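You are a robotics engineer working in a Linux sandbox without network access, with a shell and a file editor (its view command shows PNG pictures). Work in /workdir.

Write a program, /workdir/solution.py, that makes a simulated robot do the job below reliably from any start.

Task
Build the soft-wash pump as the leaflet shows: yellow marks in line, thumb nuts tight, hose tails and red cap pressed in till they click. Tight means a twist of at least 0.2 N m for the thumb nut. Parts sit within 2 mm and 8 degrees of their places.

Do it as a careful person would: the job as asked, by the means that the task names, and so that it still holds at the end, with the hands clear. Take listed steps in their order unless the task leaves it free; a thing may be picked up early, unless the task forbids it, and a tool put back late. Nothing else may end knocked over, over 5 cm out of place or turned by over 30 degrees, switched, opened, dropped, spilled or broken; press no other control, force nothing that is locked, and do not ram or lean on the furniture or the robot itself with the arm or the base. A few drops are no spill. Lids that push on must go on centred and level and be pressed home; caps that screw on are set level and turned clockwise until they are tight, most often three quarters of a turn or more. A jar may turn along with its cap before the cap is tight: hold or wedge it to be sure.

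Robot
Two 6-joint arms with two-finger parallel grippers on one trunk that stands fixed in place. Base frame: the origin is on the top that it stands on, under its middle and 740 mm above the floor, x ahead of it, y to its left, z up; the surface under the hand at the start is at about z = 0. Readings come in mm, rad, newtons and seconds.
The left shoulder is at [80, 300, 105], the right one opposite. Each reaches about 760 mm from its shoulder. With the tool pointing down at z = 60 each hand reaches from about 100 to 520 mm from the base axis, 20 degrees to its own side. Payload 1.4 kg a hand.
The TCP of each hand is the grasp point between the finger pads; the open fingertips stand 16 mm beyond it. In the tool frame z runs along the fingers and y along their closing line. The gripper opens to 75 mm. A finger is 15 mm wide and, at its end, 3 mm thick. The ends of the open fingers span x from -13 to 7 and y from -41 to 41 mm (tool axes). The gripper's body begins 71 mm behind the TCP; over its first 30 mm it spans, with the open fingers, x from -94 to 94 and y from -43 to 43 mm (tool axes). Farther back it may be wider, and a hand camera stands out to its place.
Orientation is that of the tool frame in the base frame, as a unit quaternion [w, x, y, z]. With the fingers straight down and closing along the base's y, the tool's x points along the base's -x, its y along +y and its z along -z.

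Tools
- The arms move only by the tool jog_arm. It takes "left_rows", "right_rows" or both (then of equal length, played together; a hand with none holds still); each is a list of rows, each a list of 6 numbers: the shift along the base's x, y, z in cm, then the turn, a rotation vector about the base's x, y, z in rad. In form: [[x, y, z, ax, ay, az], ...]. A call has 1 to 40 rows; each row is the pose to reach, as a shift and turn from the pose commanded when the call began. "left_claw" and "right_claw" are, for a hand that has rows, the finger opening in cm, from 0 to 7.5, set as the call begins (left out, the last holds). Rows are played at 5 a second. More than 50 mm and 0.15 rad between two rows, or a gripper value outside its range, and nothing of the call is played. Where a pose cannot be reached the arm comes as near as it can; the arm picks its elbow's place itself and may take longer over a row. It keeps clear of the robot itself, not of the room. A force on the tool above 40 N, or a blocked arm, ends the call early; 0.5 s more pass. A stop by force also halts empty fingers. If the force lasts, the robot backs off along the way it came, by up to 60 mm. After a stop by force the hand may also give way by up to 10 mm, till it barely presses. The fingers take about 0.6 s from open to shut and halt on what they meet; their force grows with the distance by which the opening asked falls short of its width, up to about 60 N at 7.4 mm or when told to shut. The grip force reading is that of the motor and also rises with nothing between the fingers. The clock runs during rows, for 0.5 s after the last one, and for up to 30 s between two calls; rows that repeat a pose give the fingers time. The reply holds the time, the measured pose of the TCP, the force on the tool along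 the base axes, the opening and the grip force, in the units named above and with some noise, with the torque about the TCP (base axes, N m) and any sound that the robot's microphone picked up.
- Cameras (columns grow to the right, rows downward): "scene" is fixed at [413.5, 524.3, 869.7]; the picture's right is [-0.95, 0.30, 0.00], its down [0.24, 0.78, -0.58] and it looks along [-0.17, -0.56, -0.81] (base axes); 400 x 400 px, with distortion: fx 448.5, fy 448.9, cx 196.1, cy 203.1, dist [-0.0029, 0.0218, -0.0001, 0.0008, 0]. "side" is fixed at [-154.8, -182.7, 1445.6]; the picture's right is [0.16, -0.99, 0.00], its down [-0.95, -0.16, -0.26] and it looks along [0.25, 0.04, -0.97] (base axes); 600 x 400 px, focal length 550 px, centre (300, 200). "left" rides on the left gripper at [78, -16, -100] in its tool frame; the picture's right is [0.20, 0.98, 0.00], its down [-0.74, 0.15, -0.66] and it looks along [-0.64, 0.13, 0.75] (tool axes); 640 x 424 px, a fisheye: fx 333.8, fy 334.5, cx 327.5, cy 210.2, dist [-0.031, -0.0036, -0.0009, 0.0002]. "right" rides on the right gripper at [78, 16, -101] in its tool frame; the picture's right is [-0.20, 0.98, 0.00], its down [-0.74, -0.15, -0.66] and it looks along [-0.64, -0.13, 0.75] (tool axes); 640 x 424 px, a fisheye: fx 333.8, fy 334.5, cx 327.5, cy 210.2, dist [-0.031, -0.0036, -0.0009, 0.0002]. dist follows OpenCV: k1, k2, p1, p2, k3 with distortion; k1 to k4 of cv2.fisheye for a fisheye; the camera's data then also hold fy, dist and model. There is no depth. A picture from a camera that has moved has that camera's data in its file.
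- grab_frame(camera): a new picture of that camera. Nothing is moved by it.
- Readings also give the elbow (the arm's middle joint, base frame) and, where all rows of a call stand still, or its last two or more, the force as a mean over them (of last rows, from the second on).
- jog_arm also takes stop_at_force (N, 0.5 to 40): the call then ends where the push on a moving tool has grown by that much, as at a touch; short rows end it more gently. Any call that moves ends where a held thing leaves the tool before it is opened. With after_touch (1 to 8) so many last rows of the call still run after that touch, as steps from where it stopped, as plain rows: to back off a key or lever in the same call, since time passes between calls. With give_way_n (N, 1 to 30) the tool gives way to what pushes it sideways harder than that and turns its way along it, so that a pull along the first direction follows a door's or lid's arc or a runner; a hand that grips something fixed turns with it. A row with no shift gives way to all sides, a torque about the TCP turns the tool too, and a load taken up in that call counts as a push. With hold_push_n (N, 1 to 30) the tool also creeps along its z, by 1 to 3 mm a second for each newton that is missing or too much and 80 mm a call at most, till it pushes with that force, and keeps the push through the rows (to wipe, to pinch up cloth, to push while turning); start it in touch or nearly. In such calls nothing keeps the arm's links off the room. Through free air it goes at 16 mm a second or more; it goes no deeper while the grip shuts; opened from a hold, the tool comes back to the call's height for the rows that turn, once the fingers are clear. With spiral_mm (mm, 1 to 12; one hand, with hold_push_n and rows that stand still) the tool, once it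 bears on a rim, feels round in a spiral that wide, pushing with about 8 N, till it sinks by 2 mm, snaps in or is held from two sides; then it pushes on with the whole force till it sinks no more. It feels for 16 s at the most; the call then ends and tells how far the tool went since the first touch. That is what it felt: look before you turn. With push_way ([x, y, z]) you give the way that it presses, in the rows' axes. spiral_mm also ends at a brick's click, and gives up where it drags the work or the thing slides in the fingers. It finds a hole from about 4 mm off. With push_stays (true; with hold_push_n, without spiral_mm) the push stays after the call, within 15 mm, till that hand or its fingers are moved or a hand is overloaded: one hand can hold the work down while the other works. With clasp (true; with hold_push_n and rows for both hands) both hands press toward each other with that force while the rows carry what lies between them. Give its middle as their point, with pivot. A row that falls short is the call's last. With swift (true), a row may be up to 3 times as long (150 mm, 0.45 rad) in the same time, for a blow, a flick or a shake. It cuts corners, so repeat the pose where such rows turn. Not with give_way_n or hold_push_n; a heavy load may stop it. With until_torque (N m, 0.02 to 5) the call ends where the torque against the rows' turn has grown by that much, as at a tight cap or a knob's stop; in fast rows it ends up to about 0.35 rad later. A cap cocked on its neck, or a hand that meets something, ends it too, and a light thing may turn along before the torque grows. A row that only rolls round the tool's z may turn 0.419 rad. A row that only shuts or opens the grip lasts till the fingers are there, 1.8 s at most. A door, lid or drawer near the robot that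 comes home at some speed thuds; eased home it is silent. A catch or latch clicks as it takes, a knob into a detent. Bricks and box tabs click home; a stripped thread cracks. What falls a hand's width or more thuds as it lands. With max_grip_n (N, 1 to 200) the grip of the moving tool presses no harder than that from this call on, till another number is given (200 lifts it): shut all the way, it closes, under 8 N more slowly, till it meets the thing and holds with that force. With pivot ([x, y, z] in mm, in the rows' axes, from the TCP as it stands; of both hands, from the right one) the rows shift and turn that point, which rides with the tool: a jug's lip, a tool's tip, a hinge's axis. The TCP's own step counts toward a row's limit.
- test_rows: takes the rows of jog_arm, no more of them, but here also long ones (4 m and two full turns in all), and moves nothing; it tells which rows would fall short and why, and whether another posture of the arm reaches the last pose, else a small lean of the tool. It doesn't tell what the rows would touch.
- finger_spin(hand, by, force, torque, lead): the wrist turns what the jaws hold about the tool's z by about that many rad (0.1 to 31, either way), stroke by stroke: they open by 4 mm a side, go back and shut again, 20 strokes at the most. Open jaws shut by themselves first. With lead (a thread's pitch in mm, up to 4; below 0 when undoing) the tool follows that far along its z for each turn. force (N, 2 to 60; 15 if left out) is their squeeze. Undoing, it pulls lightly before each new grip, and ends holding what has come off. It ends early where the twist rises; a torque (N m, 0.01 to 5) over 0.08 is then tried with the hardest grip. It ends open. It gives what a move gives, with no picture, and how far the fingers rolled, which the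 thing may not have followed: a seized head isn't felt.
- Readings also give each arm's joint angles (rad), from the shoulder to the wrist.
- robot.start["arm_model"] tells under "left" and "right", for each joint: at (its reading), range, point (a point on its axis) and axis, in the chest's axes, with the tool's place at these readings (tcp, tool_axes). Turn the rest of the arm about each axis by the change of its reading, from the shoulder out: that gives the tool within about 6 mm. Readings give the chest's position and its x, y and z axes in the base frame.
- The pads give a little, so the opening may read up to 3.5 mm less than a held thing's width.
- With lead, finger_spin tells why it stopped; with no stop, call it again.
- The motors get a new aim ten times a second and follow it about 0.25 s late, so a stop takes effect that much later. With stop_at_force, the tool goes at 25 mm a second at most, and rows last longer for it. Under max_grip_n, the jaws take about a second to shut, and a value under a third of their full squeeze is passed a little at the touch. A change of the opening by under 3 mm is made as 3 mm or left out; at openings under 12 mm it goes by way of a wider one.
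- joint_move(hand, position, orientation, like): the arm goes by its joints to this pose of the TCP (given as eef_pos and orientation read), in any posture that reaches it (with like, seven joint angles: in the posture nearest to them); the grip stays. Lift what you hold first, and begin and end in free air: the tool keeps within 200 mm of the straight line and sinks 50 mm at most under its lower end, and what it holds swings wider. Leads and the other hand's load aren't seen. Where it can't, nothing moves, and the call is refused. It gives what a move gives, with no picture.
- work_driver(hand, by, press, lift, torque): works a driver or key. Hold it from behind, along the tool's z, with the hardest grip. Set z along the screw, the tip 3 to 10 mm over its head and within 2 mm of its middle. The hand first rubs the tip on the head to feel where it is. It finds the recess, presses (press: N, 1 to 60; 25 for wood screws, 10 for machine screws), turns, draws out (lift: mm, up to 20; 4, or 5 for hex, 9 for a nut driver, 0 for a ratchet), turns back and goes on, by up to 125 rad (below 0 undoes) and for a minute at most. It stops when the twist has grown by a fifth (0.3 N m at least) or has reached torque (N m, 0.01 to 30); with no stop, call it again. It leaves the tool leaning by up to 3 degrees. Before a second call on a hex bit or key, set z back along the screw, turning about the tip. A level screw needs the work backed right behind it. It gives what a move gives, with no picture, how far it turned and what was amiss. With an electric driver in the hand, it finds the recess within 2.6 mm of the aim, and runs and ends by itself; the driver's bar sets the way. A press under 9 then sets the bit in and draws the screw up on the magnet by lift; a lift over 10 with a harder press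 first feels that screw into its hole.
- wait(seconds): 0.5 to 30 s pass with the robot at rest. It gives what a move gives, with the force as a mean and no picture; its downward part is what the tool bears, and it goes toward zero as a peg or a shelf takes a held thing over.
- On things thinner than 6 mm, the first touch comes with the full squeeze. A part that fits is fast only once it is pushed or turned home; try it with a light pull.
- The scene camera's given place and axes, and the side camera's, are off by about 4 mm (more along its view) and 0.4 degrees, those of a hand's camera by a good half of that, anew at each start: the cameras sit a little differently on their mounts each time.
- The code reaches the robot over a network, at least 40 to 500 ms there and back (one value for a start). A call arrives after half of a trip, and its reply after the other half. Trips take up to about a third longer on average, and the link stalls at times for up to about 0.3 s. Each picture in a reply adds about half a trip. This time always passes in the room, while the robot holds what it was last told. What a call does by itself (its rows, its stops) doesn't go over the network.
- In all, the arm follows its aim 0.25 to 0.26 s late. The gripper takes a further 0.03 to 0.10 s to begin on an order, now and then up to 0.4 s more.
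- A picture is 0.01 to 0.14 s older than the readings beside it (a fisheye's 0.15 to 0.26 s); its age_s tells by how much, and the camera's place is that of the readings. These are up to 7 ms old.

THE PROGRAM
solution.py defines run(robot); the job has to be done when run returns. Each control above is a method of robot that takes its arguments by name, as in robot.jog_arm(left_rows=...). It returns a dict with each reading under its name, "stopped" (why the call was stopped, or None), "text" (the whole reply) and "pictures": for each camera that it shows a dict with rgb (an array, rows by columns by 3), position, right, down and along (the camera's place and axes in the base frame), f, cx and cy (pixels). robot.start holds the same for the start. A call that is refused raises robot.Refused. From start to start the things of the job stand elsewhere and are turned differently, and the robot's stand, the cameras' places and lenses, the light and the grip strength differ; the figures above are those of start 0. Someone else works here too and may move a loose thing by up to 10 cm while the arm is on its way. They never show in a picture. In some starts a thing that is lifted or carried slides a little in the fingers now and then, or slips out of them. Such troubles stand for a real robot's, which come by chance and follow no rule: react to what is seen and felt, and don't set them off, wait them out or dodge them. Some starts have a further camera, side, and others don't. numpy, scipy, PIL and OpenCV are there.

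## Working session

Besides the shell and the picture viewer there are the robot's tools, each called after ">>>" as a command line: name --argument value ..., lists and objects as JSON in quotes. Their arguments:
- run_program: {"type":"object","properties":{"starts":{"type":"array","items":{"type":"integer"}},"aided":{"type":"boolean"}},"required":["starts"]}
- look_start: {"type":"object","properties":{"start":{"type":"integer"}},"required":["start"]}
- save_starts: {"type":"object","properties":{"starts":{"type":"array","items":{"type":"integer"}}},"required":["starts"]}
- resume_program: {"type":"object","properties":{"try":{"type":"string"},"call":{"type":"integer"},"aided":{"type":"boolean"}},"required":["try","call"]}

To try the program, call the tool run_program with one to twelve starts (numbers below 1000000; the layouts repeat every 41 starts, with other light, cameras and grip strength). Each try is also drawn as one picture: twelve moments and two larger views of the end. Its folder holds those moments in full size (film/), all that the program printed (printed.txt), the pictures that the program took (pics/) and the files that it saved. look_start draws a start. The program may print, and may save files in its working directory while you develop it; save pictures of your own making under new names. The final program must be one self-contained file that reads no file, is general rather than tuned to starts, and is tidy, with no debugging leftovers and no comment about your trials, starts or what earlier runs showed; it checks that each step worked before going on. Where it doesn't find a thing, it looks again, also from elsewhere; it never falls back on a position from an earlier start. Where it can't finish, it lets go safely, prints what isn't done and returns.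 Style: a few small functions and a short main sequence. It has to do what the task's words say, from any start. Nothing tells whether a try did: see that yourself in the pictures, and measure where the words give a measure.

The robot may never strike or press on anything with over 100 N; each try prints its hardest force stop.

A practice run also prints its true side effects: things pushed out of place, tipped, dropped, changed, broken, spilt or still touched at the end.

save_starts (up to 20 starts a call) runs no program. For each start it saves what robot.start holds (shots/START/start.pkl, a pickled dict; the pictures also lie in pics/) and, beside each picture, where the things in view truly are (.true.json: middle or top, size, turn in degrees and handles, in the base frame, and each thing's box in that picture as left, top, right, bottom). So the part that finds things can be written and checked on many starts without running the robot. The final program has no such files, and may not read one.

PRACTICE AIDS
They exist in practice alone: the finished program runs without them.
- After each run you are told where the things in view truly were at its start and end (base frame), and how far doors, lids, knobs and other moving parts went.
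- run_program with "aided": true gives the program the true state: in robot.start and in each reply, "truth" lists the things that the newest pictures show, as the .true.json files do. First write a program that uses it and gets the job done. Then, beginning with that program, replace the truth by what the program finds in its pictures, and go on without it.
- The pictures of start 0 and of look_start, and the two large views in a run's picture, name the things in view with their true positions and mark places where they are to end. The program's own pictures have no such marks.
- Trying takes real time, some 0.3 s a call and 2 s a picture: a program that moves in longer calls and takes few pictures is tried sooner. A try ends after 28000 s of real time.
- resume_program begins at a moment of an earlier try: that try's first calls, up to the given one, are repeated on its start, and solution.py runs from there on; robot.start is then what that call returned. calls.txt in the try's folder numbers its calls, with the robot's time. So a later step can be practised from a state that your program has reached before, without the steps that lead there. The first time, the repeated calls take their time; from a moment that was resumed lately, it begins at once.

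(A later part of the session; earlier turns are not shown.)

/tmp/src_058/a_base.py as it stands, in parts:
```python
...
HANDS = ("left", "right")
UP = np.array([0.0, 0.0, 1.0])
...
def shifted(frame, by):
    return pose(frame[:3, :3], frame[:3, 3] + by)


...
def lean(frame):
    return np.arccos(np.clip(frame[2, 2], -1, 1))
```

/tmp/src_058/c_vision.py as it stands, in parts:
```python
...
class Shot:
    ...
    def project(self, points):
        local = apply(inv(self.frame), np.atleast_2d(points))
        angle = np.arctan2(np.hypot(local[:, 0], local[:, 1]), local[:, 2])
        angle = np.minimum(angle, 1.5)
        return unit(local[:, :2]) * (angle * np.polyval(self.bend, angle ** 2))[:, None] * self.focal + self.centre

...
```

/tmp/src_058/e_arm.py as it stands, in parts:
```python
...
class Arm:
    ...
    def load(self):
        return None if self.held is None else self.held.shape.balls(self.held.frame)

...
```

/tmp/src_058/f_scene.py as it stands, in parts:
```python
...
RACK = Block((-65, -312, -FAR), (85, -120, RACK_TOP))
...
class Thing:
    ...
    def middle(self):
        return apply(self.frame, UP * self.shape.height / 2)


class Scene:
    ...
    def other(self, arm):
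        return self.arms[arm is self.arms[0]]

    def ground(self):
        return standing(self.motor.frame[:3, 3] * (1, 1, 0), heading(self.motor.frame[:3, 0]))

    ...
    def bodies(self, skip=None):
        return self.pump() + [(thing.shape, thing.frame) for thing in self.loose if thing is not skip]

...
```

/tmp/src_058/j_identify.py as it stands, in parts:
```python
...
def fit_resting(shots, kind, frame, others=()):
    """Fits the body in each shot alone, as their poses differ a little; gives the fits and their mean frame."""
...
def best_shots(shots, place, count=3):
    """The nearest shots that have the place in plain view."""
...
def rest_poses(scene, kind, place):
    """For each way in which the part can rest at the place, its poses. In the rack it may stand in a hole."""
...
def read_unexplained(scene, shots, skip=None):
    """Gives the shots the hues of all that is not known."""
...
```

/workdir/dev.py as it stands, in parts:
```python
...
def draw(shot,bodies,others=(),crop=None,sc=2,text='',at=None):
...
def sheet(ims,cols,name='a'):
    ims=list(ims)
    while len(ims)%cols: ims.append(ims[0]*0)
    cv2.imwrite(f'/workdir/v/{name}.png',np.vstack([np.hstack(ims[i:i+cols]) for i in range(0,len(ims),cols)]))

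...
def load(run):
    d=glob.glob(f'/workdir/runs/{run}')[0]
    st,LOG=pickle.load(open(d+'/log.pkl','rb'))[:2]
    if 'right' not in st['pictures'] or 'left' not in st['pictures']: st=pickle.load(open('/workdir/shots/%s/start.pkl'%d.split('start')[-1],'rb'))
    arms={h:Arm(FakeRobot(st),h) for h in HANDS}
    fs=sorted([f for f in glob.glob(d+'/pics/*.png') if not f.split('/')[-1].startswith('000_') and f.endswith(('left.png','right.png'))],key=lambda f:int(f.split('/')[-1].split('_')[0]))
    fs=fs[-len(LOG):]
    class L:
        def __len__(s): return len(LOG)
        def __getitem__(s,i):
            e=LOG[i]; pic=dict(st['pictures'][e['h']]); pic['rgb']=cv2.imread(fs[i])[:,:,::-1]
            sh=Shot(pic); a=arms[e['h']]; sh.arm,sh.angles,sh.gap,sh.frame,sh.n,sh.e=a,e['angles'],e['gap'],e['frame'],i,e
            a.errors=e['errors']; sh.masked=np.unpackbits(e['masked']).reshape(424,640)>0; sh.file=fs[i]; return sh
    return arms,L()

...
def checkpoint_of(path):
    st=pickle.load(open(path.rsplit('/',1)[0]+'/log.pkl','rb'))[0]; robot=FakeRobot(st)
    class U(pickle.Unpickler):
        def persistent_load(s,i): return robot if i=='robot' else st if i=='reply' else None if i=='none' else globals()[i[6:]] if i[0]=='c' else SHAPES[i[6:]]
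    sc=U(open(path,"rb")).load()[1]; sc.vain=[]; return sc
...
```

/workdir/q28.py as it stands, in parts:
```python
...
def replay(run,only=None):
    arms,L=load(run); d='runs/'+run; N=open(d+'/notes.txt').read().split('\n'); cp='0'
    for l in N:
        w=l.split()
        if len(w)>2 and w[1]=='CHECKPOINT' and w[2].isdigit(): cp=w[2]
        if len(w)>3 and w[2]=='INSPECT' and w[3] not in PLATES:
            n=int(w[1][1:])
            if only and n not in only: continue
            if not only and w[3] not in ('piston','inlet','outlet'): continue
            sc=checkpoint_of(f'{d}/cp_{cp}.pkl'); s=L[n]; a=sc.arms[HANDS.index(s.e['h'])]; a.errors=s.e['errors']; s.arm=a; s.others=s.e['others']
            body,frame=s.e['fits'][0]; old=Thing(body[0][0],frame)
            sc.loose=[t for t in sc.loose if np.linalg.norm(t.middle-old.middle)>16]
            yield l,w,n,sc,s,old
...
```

```bash
cd /workdir; cat src/c_vision.py; ls shots | wc -l; python3 - <<'E'
import glob,json,collections
seen={}
for d in sorted(glob.glob('shots/*'),key=lambda s:int(s.split('/')[-1]) if s.split('/')[-1].isdigit() else -1):
    n=d.split('/')[-1]
    if not n.isdigit(): continue
    for f in glob.glob(d+'/pics/*.true.json'):
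        j=json.load(open(f)); ts=j if isinstance(j,list) else j.get('things',j)
        for t in ts:
            seen.setdefault(int(n)%41,{})[(t['name'],tuple(round(v) for v in t['centre']))]=t.get('tilt')
for l,ts in sorted(seen.items()):
    o=[(k,v) for k,v in ts.items() if any(w in k[0] for w in('piston','valve','nut','tail','cap','bearing')) and 'plate' not in k[0] and k[1][2]>14]
    if o: print(l,o)
print(len(seen))
E
```

```text
# ---------------------------------------------------------------- pictures

class Shot:
    """A picture of a hand camera, with the pose from which it was taken."""

    def __init__(self, picture):
        self.rgb = cv2.GaussianBlur(picture["rgb"].astype(np.float32), (0, 0), 0.7)
        self.focal = np.array([picture["f"], picture["fy"]])
        self.centre = np.array([picture["cx"], picture["cy"]])
        self.bend = np.r_[np.array(picture["dist"])[::-1], 1.0]
        axes = np.array([picture["right"], picture["down"], picture["along"]]).T
        self.read = pose(Rotation.from_matrix(axes).as_matrix(), picture["position"])
        self.frame = self.read
        self.masked = np.zeros(self.rgb.shape[:2], bool)
        self.arm = self.angles = self.gap = self.others = self.hues = self.tints = None
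        self.fingers = []

    def placed(self):
        """Sets the camera's pose by what is now known of the arm's errors."""
        self.frame = self.arm.tool(self.angles) @ self.arm.lens()
        return self

    def close_up(self):
        """The same shot for things between the fingers, which hide only what lies behind them."""
        view, tool = copy.copy(self), self.arm.tool(self.angles)
        view.masked = np.zeros_like(self.masked)
        view.fingers = [(block, tool @ at) for block, at in self.arm.fingers(self.gap + 1)]
        return view

    def project(self, points):
        local = apply(inv(self.frame), np.atleast_2d(points))
        angle = np.arctan2(np.hypot(local[:, 0], local[:, 1]), local[:, 2])
        angle = np.minimum(angle, 1.5)
        return unit(local[:, :2]) * (angle * np.polyval(self.bend, angle ** 2))[:, None] * self.focal + self.centre

    def rays(self, pixels):
        flat = (np.atleast_2d(pixels) - self.centre) / self.focal
        angle = size = np.hypot(flat[:, 0], flat[:, 1])
        for _ in range(6):
            angle = size / np.polyval(self.bend, angle ** 2)
        return np.c_[unit(flat) * np.sin(angle)[:, None], np.cos(angle)] @ self.frame[:3, :3].T

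    def on_level(self, pixels, height):
        rays = self.rays(pixels)
        return self.frame[:3, 3] + rays * ((height - self.frame[2, 3]) / np.minimum(rays[:, 2:], -1e-3))

    def shows(self, pixels):
        rows, columns = self.masked.shape
        column, row = np.round(pixels).astype(int).T
        inside = (column > 2) & (column < columns - 3) & (row > 2) & (row < rows - 3)
        inside &= np.hypot(*((pixels - self.centre) / self.focal).T) < 0.97
        return inside & ~self.masked[row.clip(0, rows - 1), column.clip(0, columns - 1)]

    def sample(self, pixels, image=None):
        pixels = pixels.astype(np.float32)
        return cv2.remap(self.rgb if image is None else image, pixels[..., 0], pixels[..., 1], cv2.INTER_CUBIC,
                         borderMode=cv2.BORDER_REPLICATE)

    def outline(self, bodies, others=()):
        """The edges of the bodies that are in view: their points, pixels and normals in the picture."""
        eye = self.frame[:3, 3]
        found = [(frame, *shape.edges(apply(inv(frame), eye))) for shape, frame in bodies]
        points = np.vstack([apply(frame, p) for frame, p, _ in found])
        tangents = np.vstack([t @ frame[:3, :3].T for frame, _, t in found])
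        pixels = self.project(points)
        seen = self.shows(pixels)
        for group, skin in ((bodies, 0.35), ([*others, *self.fingers], -1.5)):
            for shape, frame in group:
                seen[seen] = ~shape.hides(apply(inv(frame), eye), apply(inv(frame), points[seen]), skin)
        along = unit(self.project(points[seen] + 0.1 * tangents[seen]) - pixels[seen])
        return points[seen], pixels[seen], along[:, ::-1] * (-1, 1)

    def nearest_edges(self, pixels, normals, reach):
        """Along each normal, the offset to the most likely edge and how strong that edge is."""
        steps = np.arange(-reach - 1, reach + 1.01, 0.5)
        line = pixels[:, None] + steps[:, None] * normals[:, None]
        side = (normals[:, ::-1] * (-1, 1))[:, None]
        profile = sum(self.sample(line + k * side) for k in (-1.2, 0, 1.2)) / 3
        slope = np.linalg.norm(profile[:, 2:] - profile[:, :-2], axis=2)
        before, at, after = slope[:, :-2], slope[:, 1:-1], slope[:, 2:]
        merit = ((at > before) & (at >= after)) * np.minimum(at, 20) * np.exp(-(steps[2:-2] / reach) ** 2)
        best = np.arange(len(pixels)), merit.argmax(1)
        fine = 0.25 * (before - after)[best] / np.minimum((before + after - 2 * at)[best], -1e-6)
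        return steps[2:-2][best[1]] + fine.clip(-0.25, 0.25), at[best] * (merit[best] > 0)

    def best_shift(self, pixels, normals, reach, slack=3):
        """The shift of an outline at which it meets the most edges that run its way, and its score."""
        low = np.floor(pixels.min(0)).astype(int) - reach - 4
        size = np.ceil(pixels.max(0)).astype(int) + reach + 5 - low
        window = cv2.warpAffine(self.rgb, np.c_[np.eye(2), -low], tuple(size), borderMode=cv2.BORDER_REPLICATE)
        dx, dy = (cv2.Sobel(window, -1, *order, scale=0.125) for order in ((1, 0), (0, 1)))
        xx, xy, yy = (dx * dx).sum(2), (dx * dy).sum(2), (dy * dy).sum(2)
        strength, way = np.sqrt(xx + yy), 0.5 * np.arctan2(2 * xy, xx - yy)
        strength = strength / (strength + 4)
        bins = np.round(np.arctan2(normals[:, 1], normals[:, 0]) * 12 / np.pi).astype(int) % 12
        total = np.zeros((2 * reach + 1,) * 2, np.float32)
        for k in np.unique(bins):
            match = strength * np.cos(way - k * np.pi / 12) ** 8
            match = cv2.blur(cv2.dilate(match, np.ones((slack, slack))), (3, 3))
            for column, row in np.round(pixels[bins == k] - low).astype(int):
                total += match[row - reach:row + reach + 1, column - reach:column + reach + 1]
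        row, column = np.unravel_index(total.argmax(), total.shape)
        return np.array([column - reach, row - reach]), total.max() / len(pixels)


class Fit:
    """A pose found in pictures, what they tell about it, and the share of edges that were met."""

    def __init__(self, frame, information, share, count):
        self.frame, self.information, self.share, self.count = frame, information, share, count


def fit_edges(shots, bodies, frame, spread, reaches=(6, 4, 3, 2, 2), others=(), guess=None):
    """Moves the frame, in which the bodies are given, till their edges lie on those of the pictures.

    spread is how far the frame may be from the guess: six standard deviations or an information matrix.
    """
    guess = frame if guess is None else guess
    prior = spread if np.ndim(spread) == 2 else np.diag(np.array(spread, float) ** -2)
    for reach in reaches:
        rows, offsets, strengths = [], [], []
        for shot in shots:
            points, pixels, normals = shot.outline([(shape, frame @ at) for shape, at in bodies], others)
            if len(points):
                offset, strength = shot.nearest_edges(pixels, normals, reach)
                slope = np.stack([((shot.project(points + 0.1 * e) - pixels) * normals).sum(1) * 10
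                                  for e in np.eye(3)], 1)
                rows.append(np.c_[slope, np.cross(points - frame[:3, 3], slope)])
                offsets.append(offset)
                strengths.append(strength)
        if sum(map(len, offsets)) < 8:
            return Fit(frame, np.zeros((6, 6)), 0.0, 0)
        rows, offsets, strengths = np.vstack(rows), np.concatenate(offsets), np.concatenate(strengths)
        step, pull = np.zeros(6), prior @ between(frame, guess)
        for soft in (1.0, 0.6, 0.35, 0.25, 0.25):
            misses = offsets - rows @ step
            weights = np.clip((strengths - 2) / 8, 0, 1) / (1 + (misses / (soft * reach)) ** 2) ** 2
            information = rows.T @ (rows * weights[:, None])
            step = np.linalg.solve(information + prior, rows.T @ (weights * offsets) + pull)
        frame = twisted(frame, step)
    return Fit(frame, information, np.mean((np.abs(misses) < 0.9) & (strengths > 2.5)), len(misses))


def search_edges(shot, bodies, frame, reach, others=(), slack=3):
    """The frame swung about the camera to where the bodies' edges match best, and the score there."""
    _, pixels, normals = shot.outline([(shape, frame @ at) for shape, at in bodies], others)
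    if len(pixels) < 8:
        return frame, 0.0
    shift, score = shot.best_shift(pixels, normals, reach, slack)
    old, new = shot.rays([pixels.mean(0), pixels.mean(0) + shift])
    return turned(frame, np.cross(old, new), shot.frame[:3, 3]), score

40
12 [(('hose tail', (365, 42, 25)), 0)]
40
```

```bash
cd /workdir; sed -n 30,53p runs/059_start422/notes.txt | cut -c1-200; sed -n 218,290p runs/059_start422/notes.txt | cut -c1-170; echo; sed -n 700,720p runs/059_start381/notes.txt | cut -c1-170;  sed -n 765,830p runs/059_start381/notes.txt | cut -c1-170
```

```text
c104 guesses tail 98 e0.69 f0.85 a420 =1.57; tail 98 e0.65 f0.80 a377 =1.45; tail 98 e0.67 f0.74 a392 =1.44;
c104 FOUND tail [325.4  90.5   8.4] 97.98 0.69 0.85
c104 guesses piston 0 e0.71 f0.99 a286 =1.57; piston 180 e0.67 f1.00 a293 =1.47; piston 61 e0.58 f0.97 a295 =1.38;
c104 FOUND piston [ 504.4 -129.2    7.8] 0.00 0.71 0.99
c104 guesses piston 0 e0.73 f0.97 a333 =1.51; piston 180 e0.69 f0.98 a332 =1.39; piston 61 e0.66 f0.98 a330 =1.35;
c104 FOUND piston [367.5  38.8  22.8] 0.00 0.73 0.97
c104 guesses piston 90 e0.43 f0.48 a124 =0.87; piston 61 e0.36 f0.51 a130 =0.87; piston 61 e0.40 f0.50 a124 =0.87;
c104 guesses piston 61 e0.45 f0.23 a-5 =-0.16; piston 61 e0.40 f0.24 a-4 =-0.19; piston 61 e0.40 f0.24 a-10 =-0.24;
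c104 guesses inlet 68 e0.27 f0.00 a-48 =-0.91; inlet 68 e0.24 f0.00 a-44 =-0.91; inlet 90 e0.27 f0.00 a-53 =-0.96;
c104 guesses inlet 90 e0.44 f0.00 a-85 =-1.04; inlet 68 e0.40 f0.00 a-80 =-1.05; outlet 90 e0.44 f0.00 a-85 =-1.09;
c104 guesses piston 90 e0.41 f0.28 a17 =0.02; piston 0 e0.30 f0.29 a15 =-0.00; tail 98 e0.20 f0.29 a28 =-0.01;
c104 guesses tail 98 e0.27 f0.27 a26 =0.04; tail 98 e0.22 f0.32 a22 =0.00; piston 90 e0.25 f0.30 a28 =-0.02;
c148 SURVEY [33, 34, 35, 36, 37, 39, 40, 41, 42, 43, 44, 45]
c148 guesses tail 0 e0.37 f0.17 a-30 =-0.51; tail 0 e0.36 f0.19 a-36 =-0.53; tail 98 e0.47 f0.28 a-102 =-0.78;
c148 guesses tail 98 e0.40 f0.10 a-70 =-0.78; tail 0 e0.46 f0.00 a-57 =-0.79; tail 98 e0.43 f0.12 a-77 =-0.79;
c148 guesses tail 0 e0.22 f0.00 a-168 =-1.93; tail 98 e0.31 f0.00 a-220 =-2.17; tail 98 e0.28 f0.00 a-223 =-2.22;
c148 guesses tail 0 e0.15 f0.16 a-24 =-0.68; tail 98 e0.33 f0.22 a-83 =-0.83; tail 98 e0.30 f0.21 a-80 =-0.84;
c148 guesses tail 0 e0.38 f0.24 a-11 =-0.26; tail 98 e0.40 f0.20 a-69 =-0.68; tail 98 e0.32 f0.15 a-63 =-0.76;
c148 guesses tail 0 e0.18 f0.25 a-48 =-0.74; tail 98 e0.31 f0.13 a-111 =-1.17; tail 98 e0.28 f0.07 a-105 =-1.21;
c148 guesses tail 0 e0.30 f0.00 a-167 =-1.83; tail 0 e0.26 f0.00 a-184 =-2.01; tail 98 e0.30 f0.00 a-229 =-2.25;
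c148 guesses tail 0 e0.30 f0.00 a-129 =-1.53; tail 0 e0.27 f0.00 a-131 =-1.57; tail 98 e0.33 f0.00 a-236 =-2.27;
c148 guesses tail 0 e0.25 f0.20 a-42 =-0.68; tail 98 e0.32 f0.12 a-129 =-1.32; tail 98 e0.25 f0.14 a-128 =-1.36;
c148 guesses tail 0 e0.18 f0.00 a-141 =-1.75; tail 98 e0.33 f0.00 a-216 =-2.11; tail 98 e0.21 f0.00 a-218 =-2.25;
c148 guesses tail 0 e0.27 f0.24 a-43 =-0.63; tail 0 e0.21 f0.23 a-54 =-0.79; tail 98 e0.27 f0.14 a-106 =-1.16;
c356 PLAN piston left [ 504.4 -129.2    7.8] None
c359 guesses piston 0 e0.78 f0.93 a271 =1.68; piston 0 e0.78 f0.91 a267 =1.65; piston 180 e0.71 f0.85 a233 =1.40;
c359 FLIP 1.71
c359 #97 INSPECT piston piston [ 0.6  4.3 -3.2] 0.00 0.78 0.93
c359 #97 locate piston [-0.   0.  -0.3 -0.1 -0.3  0. ] sh 0.77/97
c362 #98 locate piston [ 0.5 -0.3 -0.3 -0.2 -0.4  0. ] sh 0.51/196
c363 miss [ 0.3 -1.9  3.7 -0.4 -0.5 -0.2] [ 6.3 -7.5 -1.3]
c365 miss [ 1.  -1.   2.6 -0.3 -0.3 -0.1] [-3.9  4.3 -2.3]
c367 miss [-0.7 -0.2 -0.7  0.1  0.   0.1] [-2.6  2.9 -0.5]
c368 #99 locate piston [ 5.6 -2.7 -3.9  0.5 -0.3  1.7] sh 0.38/295
c369 miss [ -1.5   0.9 -13.6   1.1   1.    0.4] [-1.5  3.3  0.2]
c371 miss [-1.  -0.6 -1.9  0.  -0.1 -0. ] [-0.4  0.4  0.1]
c373 miss [ 1.2 -0.8  3.1 -0.4 -0.2 -0.2] [-0.4  0.8 -0.5]
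c375 miss [ 0.  -0.2  1.2 -0.2 -0.1  0.1] [-7.8  7.7 -0.6]
c376 #100 locate piston [ 2.6 -1.3 -2.   0.6  0.2  2.3] sh 0.34/294
c377 miss [-1.5  2.3 -9.2  1.1  0.7  0.5] [-2.5  4.1 -0.6]
c379 miss [ 0.2 -0.3  1.5 -0.2 -0.2 -0.1] [ 2.3 -2.5  0.5]
c380 #101 locate piston [-1.9  1.1  1.4  0.3  0.1  1.2] sh 0.36/296
c381 gentle -17.80
c382 gap 32.00 17.80 0.00 3.48
c384 TROUBLE the piston was missed
c390 PLAN piston left [367.5  38.8  22.8] None
c393 guesses piston 0 e0.55 f0.80 a239 =1.29; piston 0 e0.51 f0.81 a235 =1.26; tail 98 e0.40 f0.71 a289 =1.19;
c393 FLIP 0.93
c393 #102 INSPECT piston piston [-6.7  8.3  0. ] 0.00 0.56 0.80
c393 #102 locate piston [ 0.1  0.  -1.3 -0.4  0.1 -0.1] sh 0.55/88
c396 #103 locate piston [ 2.  -0.4 -2.3 -0.1  0.  -0. ] sh 0.42/183
c397 miss [-0.5  1.9 -7.9  0.7  0.7  0.2] [ 1.  -0.8  0.7]
c399 miss [ 1.8 -1.2  1.4 -0.3 -0.5  0.2] [-2.2  0.8  0.4]
c401 miss [-0.1 -0.1  2.3 -0.2 -0.1 -0.1] [ 0.1  0.5 -1.1]
c403 miss [ 1.3 -1.   2.8 -0.3 -0.5  0. ] [ 0.  -0.3 -0.6]
c405 miss [ 0.8  0.3  0.8 -0.1 -0.2 -0.2] [ 1.1  0.  -0.1]
c406 #104 locate piston [ 0.5 -0.8 -1.  -0.4  0.3 -0.4] sh 0.42/278
c407 gentle -1.80
c408 gap 15.30 17.80 57.00 1.50
c410 #105 held [-0.1  0.3 -0.1 -0.1 -0.2  0. ] sh 0.73/59 sh 0.65/60
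c410 best tool 1.16
c413 #106 held [-0.1  0.  -0.  -0.1 -0.2  0. ] sh 0.63/59 sh 0.59/59
c413 #106 pump [-0.1  0.9  0.5 -0.3 -0.6 -0. ] sh 0.83/796
c413 #106 part [ 0.1  0.  -0.   0.  -0.1  0. ] sh 0.63/59 sh 0.46/63
c413 #106 OFFSET piston [ 1.3 -1.7 58.3] [ 0.2  0.1 20. ] step [ 0.  0.  0.  0. -0.  0.] [ 2.3 -1.1  0.9]
c414 CHECKPOINT hover6
c415 WATCH 119 [6.8 6.1 5.9]
c421 #107 pump [-0.3  0.1  0.7 -0.3 -0.5 -0.1] sh 0.81/638
c421 #108 pump [-0.2 -0.3  0.1  0.4  0.  -0.4] sh 0.76/652
c421 #107 part [ 0.  -0.  -0.   0.  -0.2  0. ] sh 0.68/59 sh 0.68/59
c421 #108 part [ 0.8  0.3 -2.   0.1  0.1  0. ] sh 0.64/69 sh 0.69/72
c421 #107 OFFSET piston [ 2.9 -1.5  5.1] [-0.4 -0.3 20. ] step [ 1.6 -0.4 -1.5  0.1  0.2 -0. ] [1.  0.2 0.9]
c422 peck [ 2.1 -0.2  4.5] 2.50 [-0.8 -0.2  6.2]
c423 peck [ 1.3 -1.3  3.9] 4.00 [-4.1  0.5  6. ]
c424 peck [ 1.4 -1.7  3.8] 5.50 [-3.7  2.8  6.7]
c425 peck [ 1.7 -2.2  3.6] 7 [-3.7  1.7  9.6]
c426 peck [ 1.9 -2.2  3.5] 7 [-4.1  1.9  9.3]
c431 #109 pump [ 0.   1.   0.7 -0.1 -0.4  0.1] sh 0.84/634
c431 #110 pump [-0.5 -0.3 -0.2  0.4  0.1 -0.4] sh 0.78/653
c431 #109 part [ 0.1  0.1  0.2  0.  -0.   0. ] sh 0.63/59 sh 0.64/59
c431 #110 part [-0.1 -0.2 -0.9  0.   0.   0. ] sh 0.68/71 sh 0.69/71
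c431 #109 OFFSET piston [ 1.7 -1.3  4.4] [-0.3 -0.4 19.9] step [ 0.4 -0.3 -0.5  0.1  0.2 -0. ] [-1.7  1.7 -1.4]
c432 peck [-0.8  0.3 -6.5] 2.50 [ 1.  -1.1  1.3]
c435 #111 pump [-0.1  0.8  0.5 -0.1 -0.9 -0.2] sh 0.72/573
c435 #112 pump [-0.5 -0.6 -0.1  0.3  0.1 -0.4] sh 0.78/608
c435 #111 part [ 0.2  0.2  0.3 -0.   0.  -0. ] sh 0.53/36 sh 0.36/36
c435 #112 part [-0.1  0.1  0.5 -0.  -0.   0. ] sh 0.44/32 sh 0.45/31
c435 #111 OFFSET piston [-0.5  0.3 -6.1] [ 0.2  0.6 20.1] step [ 0.2  0.2  0.2 -0.   0.  -0. ] [1.1 0.6 4.7]
c438 #113 pump [-0.6 -0.5 -0.1  0.4  0.2 -0.5] sh 0.75/720
c438 #113 SEATED piston -0.1/0.52 2.0/0.55 4.6/0.40 10.5/0.34 73
c439 #114 pump [ 0.1  1.   0.  -0.3 -0.7 -0.3] sh 0.76/904
c439 #114 SEATED piston 0.2/0.66 0.4/0.70 4.9/0.35 10.3/0.44 61
c439 CHECKPOINT 6
c444 PLAN plate left [410.6 347.8  15. ] None
c447 #115 INSPECT plate plate [-1.5  1.7  0.4] 0.11 0.90 1.00
c447 #115 locate plate [ 0.   0.   0.  -0.3  0.3  0. ] sh 0.89/381
c450 #116 locate plate [ 0.2 -0.1 -0.2 -0.  -0.  -0. ] sh 0.89/760

c988 #210 SEATED cap 0.3/0.70 3.9/0.49 5.9/0.48 10.7/0.46 132
c988 CHECKPOINT 16
c993 PLAN tail right [326.6  92.    8.4] [ 273.  -272.    11.3]
c996 guesses piston 61 e0.68 f0.65 a138 =1.32; piston 61 e0.66 f0.63 a128 =1.22; piston 90 e0.55 f0.67 a137 =1.21;
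c996 #211 INSPECT tail piston [-3.3  0.4 -0.1] 157.93 0.68 0.65
c999 guesses tail 98 e0.67 f0.66 a238 =1.44; piston 90 e0.66 f0.79 a219 =1.39; piston 90 e0.66 f0.79 a219 =1.38;
c999 #212 INSPECT tail tail [-4.   0.1 -0.6] 1.53 0.67 0.66
c1002 #213 locate tail [ 0.6  0.6  0.4 -0.9 -0.2 -0.3] sh 0.64/119
c1005 #214 locate tail [-0.2 -1.   0.9 -0.6 -0.2 -0.3] sh 0.58/232
c1006 miss [-2.1 -0.9 -4.3 -0.2  0.5  0.3] [-0.7 -0.7 -0.1]
c1008 miss [ 0.1 -0.8 -2.3 -0.2  0.1 -0.1] [-1.2 -1.   1.1]
c1010 miss [-0.5  0.7  0.8 -0.   0.   0. ] [-1.2 -0.2  0.6]
c1011 #215 locate tail [ 0.1 -1.1  0.5 -0.1 -0.  -0.1] sh 0.55/340
c1012 gentle -0.30
c1013 gap 15.50 16.50 56.90 1.39
c1015 #216 held [-0.5  0.2 -0.3  0.2  0.1  0.2] sh 0.67/85 sh 0.64/86
c1015 best tool 0.57
c1027 PLAN tail right [ 285.  -255.     8.4] None
c1030 guesses tail 98 e0.67 f1.00 a562 =1.57; tail 98 e0.58 f0.93 a527 =1.41; tail 98 e0.47 f0.79 a439 =1.17;
c1030 #217 INSPECT tail tail [ 0.6  1.2 -1.3] 1.86 0.67 1.00
c1030 #217 locate tail [ 0.  -0.  -0.6 -0.3  0.2 -0.1] sh 0.67/138
c1087 PLAN tail left [364.7  45.   36. ] None
c1090 guesses piston 61 e0.53 f0.59 a128 =1.12; piston 180 e0.66 f0.52 a113 =1.08; piston 0 e0.54 f0.51 a113 =1.03;
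c1090 #230 INSPECT tail piston [ -7.   -1.4 -12.7] 61.31 0.53 0.59
c1093 guesses piston 0 e0.48 f0.60 a156 =1.12; piston 90 e0.47 f0.64 a163 =1.11; piston 61 e0.51 f0.60 a162 =1.10;
c1093 FLIP 0.90
c1093 #231 INSPECT tail piston [ -5.8  -0.  -13.2] 180.01 0.45 0.58
c1093 TROUBLE the tail lies otherwise than was thought
c1139 SURVEY [233, 234, 235, 236, 237, 239, 240, 241, 242, 243, 244, 245]
c1139 guesses tail 0 e0.86 f0.98 a270 =1.59; tail 98 e0.64 f0.59 a288 =1.29; tail 98 e0.55 f0.64 a285 =1.25;
c1139 FOUND tail [363.4  43.4  36. ] 0.00 0.86 0.98
c1139 guesses tail 98 e0.59 f0.29 a64 =0.67; tail 98 e0.55 f0.41 a49 =0.63; tail 0 e0.81 f0.03 a68 =0.58;
c1139 guesses tail 98 e0.63 f0.29 a25 =0.40; tail 98 e0.60 f0.24 a11 =0.21; tail 98 e0.59 f0.19 a18 =0.21;
c1139 guesses tail 0 e0.31 f0.20 a-33 =-0.55; tail 98 e0.37 f0.11 a-132 =-1.29; tail 98 e0.34 f0.12 a-132 =-1.32;
c1139 guesses tail 0 e0.28 f0.00 a-195 =-2.08; tail 98 e0.33 f0.00 a-223 =-2.18; tail 98 e0.35 f0.00 a-230 =-2.21;
c1143 PLAN tail left [363.4  43.4  36. ] None
c1146 guesses piston 180 e0.65 f0.65 a152 =1.25; piston 90 e0.58 f0.68 a158 =1.24; piston 61 e0.57 f0.66 a158 =1.21;
c1146 FLIP 0.81
c1146 #246 INSPECT tail piston [  3.   -1.3 -13.2] 180.01 0.65 0.65
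c1149 guesses piston 0 e0.51 f0.55 a121 =1.09; piston 180 e0.57 f0.57 a119 =1.06; piston 90 e0.51 f0.57 a121 =1.02;
c1149 FLIP 0.95
c1149 #247 INSPECT tail piston [ -2.8   2.  -13.2] 0.00 0.51 0.55
c1149 TROUBLE the tail lies otherwise than was thought
c1192 SURVEY [249, 250, 251, 252, 254, 255, 256, 257, 258, 259, 260]
c1192 guesses tail 0 e0.85 f0.99 a332 =1.65; tail 98 e0.59 f0.69 a314 =1.32; tail 98 e0.60 f0.65 a322 =1.31;
c1192 FOUND tail [362.5  44.3  36. ] 0.00 0.85 0.99
c1192 guesses tail 98 e0.82 f0.00 a85 =0.78; tail 98 e0.81 f0.00 a84 =0.77; tail 98 e0.73 f0.00 a80 =0.65;
c1192 guesses tail 98 e0.61 f0.41 a66 =0.83; tail 98 e0.49 f0.34 a57 =0.57; tail 0 e0.76 f0.12 a54 =0.51;
c1192 guesses tail 0 e0.31 f0.30 a40 =0.12; tail 98 e0.30 f0.28 a-4 =-0.17; tail 98 e0.29 f0.30 a-11 =-0.22;
c1192 guesses tail 0 e0.22 f0.00 a-156 =-1.83; tail 98 e0.34 f0.00 a-233 =-2.25; tail 98 e0.32 f0.00 a-240 =-2.32;
c1192 guesses tail 0 e0.43 f0.29 a-11 =-0.18; tail 98 e0.42 f0.10 a-113 =-1.09; tail 98 e0.38 f0.11 a-112 =-1.13;
c1192 guesses tail 0 e0.24 f0.00 a-161 =-1.85; tail 98 e0.30 f0.00 a-239 =-2.33; tail 98 e0.29 f0.00 a-239 =-2.34;
c1192 guesses tail 0 e0.29 f0.22 a-34 =-0.55; tail 98 e0.32 f0.12 a-128 =-1.31; tail 98 e0.32 f0.12 a-129 =-1.31;
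c1192 guesses tail 0 e0.31 f0.00 a-156 =-1.74; tail 98 e0.29 f0.00 a-229 =-2.26; tail 98 e0.20 f0.00 a-226 =-2.33;
c1196 PLAN tail left [362.5  44.3  36. ] None
c1199 guesses tail 0 e0.61 f0.47 a137 =1.11; piston 90 e0.52 f0.54 a118 =0.95; tail 0 e0.55 f0.47 a121 =0.92;
c1199 #261 INSPECT tail tail [-1.   1.5 -7. ] 0.00 0.61 0.47
c1199 #261 locate tail [ 0.1 -0.1 -2.   0.2  0.5 -0.1] sh 0.62/148
c1202 #262 locate tail [ 0.9 -0.8 -1.4  0.4  0.7 -0.2] sh 0.51/298
c1203 miss [ 1.3 -0.5 -2.4  0.1  0.1 -0.2] [-0.7  0.6  0.4]
c1205 miss [-0.2  0.2 -0.5  0.2  0.2  0.1] [-1.4  0.9 -0.6]
c1206 #263 locate tail [ 0.3 -0.2 -0.7  0.3  0.8  0.6] sh 0.48/450
c1207 gentle -0.30
c1208 gap 15.30 16.50 51.30 1.23
c1210 #264 held [ 0.   0.3 -0.1  0.   0.  -0. ] sh 0.52/109 sh 0.53/105
c1210 best tool 0.75
c1213 #265 held [ 0.1 -0.   0.1 -0.  -0.   0. ] sh 0.42/109 sh 0.50/105
c1213 #265 pump [ 0.   1.2  0.4  0.1  0.1 -0.8] sh 0.75/792
c1213 #265 part [-0.5 -0.  -0.3  0.2 -0.2 -0. ] sh 0.47/101 sh 0.55/106
c1213 #265 OFFSET tail [-0.6 -0.5  6. ] [ 0.2  0.  10.9] step [-0.4 -0.  -0.4  0.1 -0.1 -0. ] [ 0.1 -0.3 -0.5]
c1214 CHECKPOINT hover18
c1215 WATCH 174 [4.3 4.  3.7]
c1221 #266 pump [-0.2  0.6  0.6  0.1  0.  -1. ] sh 0.76/794
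c1221 #267 pump [-0.1  0.8  0.6 -0.2  0.1 -1. ] sh 0.76/1119
c1221 #266 part [ 1.  -0.1  2.1 -0.9  0.3  0. ] sh 0.50/100 sh 0.62/116
c1221 #267 part [ 2.7  0.4 -0.1  0.1  0.2 -0. ] sh 0.46/54 sh 0.74/54
c1221 #266 OFFSET tail [ 2.7 -0.2  4.8] [-0.2  0.7 10.7] step [ 2.7 -0.8  0.8 -0.3  0.4 -0. ] [ 1.  -0.6  2. ]
c1222 peck [ 0.2  0.9 -5.6] 2.50 [ 2.5 -1.   1.2]
c1225 #268 pump [-0.3  1.   0.1  0.1  0.1 -0.8] sh 0.76/796
c1225 #269 pump [-0.1  0.9  0.7 -0.1  0.1 -0.9] sh 0.75/1076
c1225 #268 part [ 0.3  0.4  0.4 -0.   0.1 -0. ] sh 0.47/72 sh 0.48/69
c1225 #269 part [ 0.2 -0.2 -0.3  0.1  0.   0. ] sh 0.62/24 sh 0.66/29
c1225 #268 OFFSET tail [ 1.1  0.4 -8.3] [-0.3 -1.1 10.8] step [0.4 0.1 0.1 0.2 0.2 0. ] [-0.5 -0.9  2.7]
c1228 #270 pump [-0.1  0.9  0.8 -0.1  0.1 -0.9] sh 0.75/1160
c1228 #270 SEATED tail 0.3/0.76 2.3/0.57 5.8/0.50 11.3/0.45 67
c1228 press plan 5.56 60
c1228 PRESS left 0.40
```

```bash
cd /workdir; cat > rk.py <<'E'
exec(open('/workdir/dev.py').read())
COL=np.array([(60,110,60),(90,90,90),(0,0,255),(0,140,255),(0,220,220),(0,255,0),(255,0,0),(255,255,255),(0,0,0)],np.uint8)
def case(run,cp):
    arms,L=load(run); sc=checkpoint_of(glob.glob(f'/workdir/runs/{run}')[0]+f'/cp_{cp}.pkl'); return arms,L,sc
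def prep(sc,L,ns):
    out=[]
    for n in ns:
        s=L[n]; a=sc.arms[HANDS.index(s.e['h'])]; a.errors=s.e['errors']; s.arm=a
        s.others=s.e.get('others'); s.others=sc.other(a).home if s.others is None else s.others
        out.append(s)
    return out
def crop(s,at,sc=3,w=100):
    m=s.project(at)[0]; M=np.array([[sc,0,w/2*sc-sc*m[0]],[0,sc,w/2*sc-sc*m[1]]])
    return cv2.warpAffine(COL[s.hues],M,(w*sc,)*2,flags=cv2.INTER_NEAREST)
E
python3 - <<'E'
exec(open('/workdir/rk.py').read())
ims=[];hs=[];P=np.array([365,42,28.])
for run,cp,ns in (('059_start381',17,[230,231,246,261]),('059_start422',5,[102])):
    arms,L,sc=case(run,cp)
    sc.loose=[t for t in sc.loose if np.linalg.norm(t.middle-P)>30]
    for s in prep(sc,L,ns):
        read_unexplained(sc,[s]); ims.append(draw(s,[],crop=100,sc=3,at=s.project(P)[0],text=f'{run[-3:]} #{s.n} {s.frame[:3,3].round()}')); hs.append(crop(s,P))
sc.loose=[t for t in checkpoint_of('/workdir/runs/059_start422/cp_0.pkl').loose if np.linalg.norm(t.middle-P)>30]; sc.built=sc.built[:1]
ss=prep(sc,L,[20,21,22,23,25,26,27,28,29,30,31]); read_unexplained(sc,ss)
i2=[];h2=[]
for s in best_shots(ss,P,5):
    i2.append(draw(s,[],crop=100,sc=3,at=s.project(P)[0],text=f'422 #{s.n} {s.frame[:3,3].round()}')); h2.append(crop(s,P))
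while len(i2)<5: i2.append(i2[0]*0);h2.append(i2[0]*0)
sheet(ims+hs+i2+h2,5)
E
```

```text
(no output)
```

View /workdir/v/a.png

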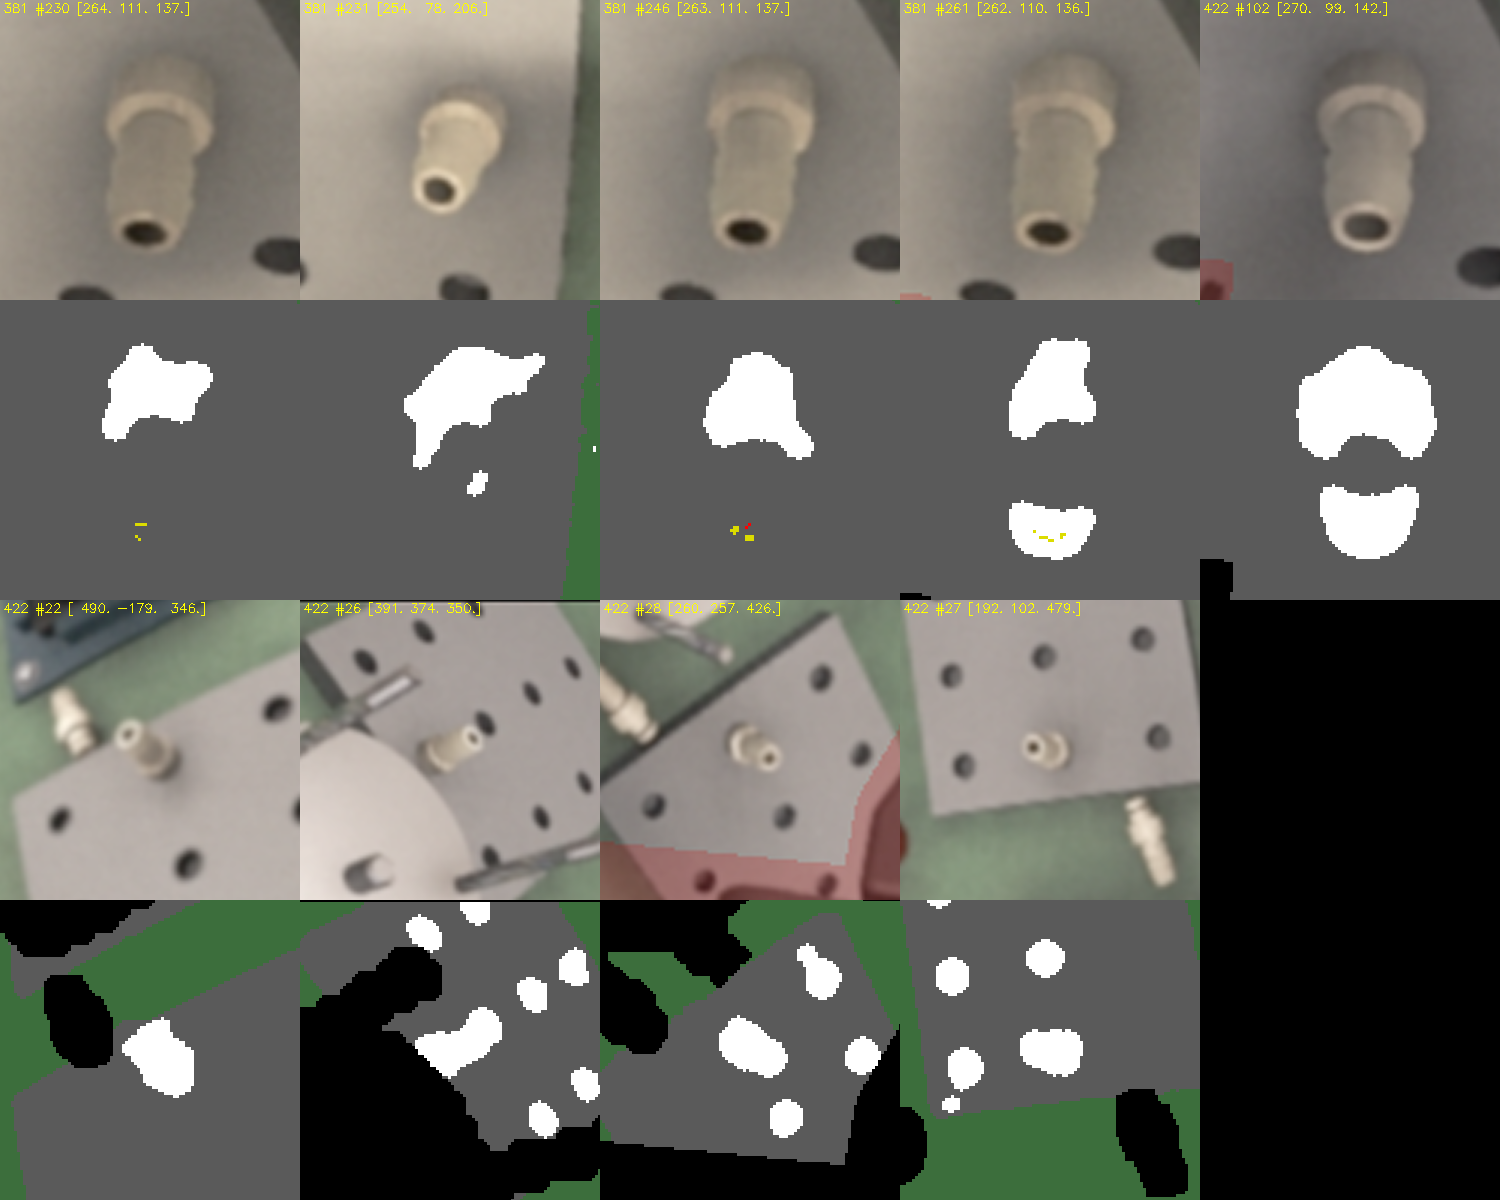

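```bash
cd /workdir; for d in runs/*_start*; do n=${d##*start}; if [ $((n % 41)) = 12 ] && [ -f $d/log.pkl ]; then echo $d $(ls $d | grep -c cp_) $(grep -c "INSPECT tail" $d/notes.txt); fi; done; grep -n "def fetch" -A28 src/n_seating.py; grep -n "def mount" -A30 src/n_seating.py; cat > rk2.py <<'E'
exec(open('/workdir/rk.py').read())
P=np.array([365,42,28.])
def table(sc,shots,tag):
    others=sc.bodies()+[(RACK,shifted(sc.ground(),-2.5*UP))]; out=[]
    for kind in ('piston','tail'):
        for frames in rest_poses(sc,kind,P):
            best=None
            for f,a in sorted((slide_over(shots,kind,f,15) for f in frames),key=lambda p:-p[1])[:3]:
                fits,fr=fit_resting(shots,kind,f,others)
                sh=np.mean([x.share for x in fits]); ev=np.mean([(x.share-0.3)*x.count for x in fits])
                if best is None or ev>best[0]: best=(ev,sh,a,fr)
            out.append('%s %.0f z%.0f ev%.0f e%.2f a%.0f'%(kind[0],57.3*lean(best[3]),Thing(kind,best[3]).middle[2],*best[:3]))
    print(tag,' | '.join(out))
for run,cp,groups in (('059_start381',17,[[230],[230,231],[246],[246,247],[261]]),('059_start422',5,[[102],[22,26,28],[22,28,27]])):
    arms,L,sc=case(run,cp)
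    sc.loose=[t for t in sc.loose if np.linalg.norm(t.middle-P)>30]
    for ns in groups:
        ss=prep(sc,L,ns); read_unexplained(sc,ss); table(sc,ss,ns)
E
time python3 rk2.py
```

```text
runs/031_start12 1 0
runs/036_start176 35 4
runs/040_start258 37 7
runs/045_start340 37 9
runs/059_start381 37 8
runs/059_start422 20 0
209:def fetch(scene, seat):
210-    """Picks up a part for the seat, by way of stops on the mat if its first grasp won't do; gives the arm."""
211-    for _ in range(6):
212-        thing = seek(scene, seat.kind)
213-        move = plan_move(scene, thing, release_frames(scene, seat)[:3 if seat.kind in PLATES else 1], rise_over(seat))
214-        rescue = plan_rescue(scene, thing) if move is None and seat.kind not in PLATES else None
215-        if move is None and rescue is None:
216-            lose(scene, thing, thing.middle)
217-            raise Trouble(f"no grasp was found for the {seat.kind}")
218-        note(None, 'PLAN', seat.kind, (move or rescue).arm.name, thing.middle, move and move.stop and move.stop.rest[:3, 3])
219-        pick(scene, thing, move or rescue)
220-        if rescue:
221-            put_down(scene, rescue.arm)
222-        elif move.stop:
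223-            put_down(scene, move.arm, move.stop)
224-        else:
225-            return move.arm
226-    raise Trouble(f"the {seat.kind} could not be gripped the right way up")
227-
228-
229-def take_back(scene, arm, seat, held, tool):
230-    """Grips a part that is stuck in its guide as it was gripped before, and draws it out."""
231-    take_turn(scene, arm, held.width + RELEASE_SLACK + 1)
232-    travel(scene, arm, arm.solve(shifted(tool, UP * rise_over(seat))))
233-    arm.settle()
234-    arm.reach(tool)
235-    arm.grip(0)
236-    arm.held = held
237-    scene.built.pop()
241:def mount(scene, seat):
242-    """Fetches a part and leaves it in its seat."""
243-    arm = fetch(scene, seat)
244-    most = 1.8 + (seat.slide if seat.kind in LEDGES else 0)
245-    for _ in range(3):
246-        for each in scene.arms:
247-            each.clicks = 0
248-        eyes, tool = insert(scene, arm, seat)
249-        held = arm.held
250-        let_go(arm, rise_over(seat) + 5)
251-        scene.built.append((held.shape, seat.frame))
252-        height = height_over_seat(scene, eyes[::-1], seat, most)
253-        if height <= most:
254-            return calibrate(scene)
255-        note(None, 'NOT SEATED', height)
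256-        take_back(scene, arm, seat, held, shifted(tool, UP * height))
257-    raise Trouble(f"the {seat.kind} does not go down")
[230] p 0 z23 ev22 e0.54 a116 | p 90 z24 ev18 e0.48 a120 | p 61 z23 ev21 e0.48 a131 | p 180 z23 ev24 e0.60 a117 | t 98 z23 ev19 e0.45 a57 | t 0 z36 ev30 e0.53 a18
[230, 231] p 0 z23 ev17 e0.50 a159 | p 90 z24 ev17 e0.46 a165 | p 61 z23 ev18 e0.51 a167 | p 180 z23 ev11 e0.41 a161 | t 98 z23 ev24 e0.48 a132 | t 0 z36 ev17 e0.42 a89
[246] p 0 z23 ev15 e0.49 a158 | p 90 z24 ev29 e0.56 a161 | p 61 z23 ev23 e0.54 a160 | p 180 z23 ev28 e0.64 a155 | t 98 z23 ev18 e0.44 a108 | t 0 z36 ev33 e0.54 a56
[246, 247] p 0 z23 ev16 e0.49 a123 | p 90 z24 ev18 e0.48 a133 | p 61 z23 ev20 e0.51 a127 | p 180 z23 ev24 e0.59 a120 | t 98 z23 ev21 e0.46 a61 | t 0 z36 ev40 e0.60 a38
[261] p 0 z23 ev18 e0.53 a106 | p 90 z24 ev26 e0.53 a123 | p 61 z23 ev22 e0.52 a116 | p 180 z23 ev21 e0.52 a108 | t 98 z23 ev22 e0.45 a76 | t 0 z36 ev42 e0.63 a127
[102] p 0 z23 ev25 e0.62 a234 | p 90 z24 ev13 e0.43 a239 | p 61 z23 ev14 e0.46 a249 | p 180 z23 ev14 e0.48 a222 | t 98 z23 ev14 e0.41 a288 | t 0 z36 ev31 e0.54 a275
[22, 26, 28] p 0 z23 ev29 e0.53 a224 | p 90 z24 ev24 e0.60 a228 | p 61 z23 ev26 e0.62 a219 | p 180 z23 ev22 e0.42 a222 | t 98 z23 ev33 e0.65 a293 | t 0 z36 ev50 e0.68 a271
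[22, 28, 27] p 0 z23 ev39 e0.76 a338 | p 90 z24 ev36 e0.66 a332 | p 61 z23 ev35 e0.66 a329 | p 180 z23 ev34 e0.64 a330 | t 98 z23 ev44 e0.58 a381 | t 0 z36 ev72 e0.83 a338
real	0m5.849s
user	0m7.306s
sys	0m0.158s
```

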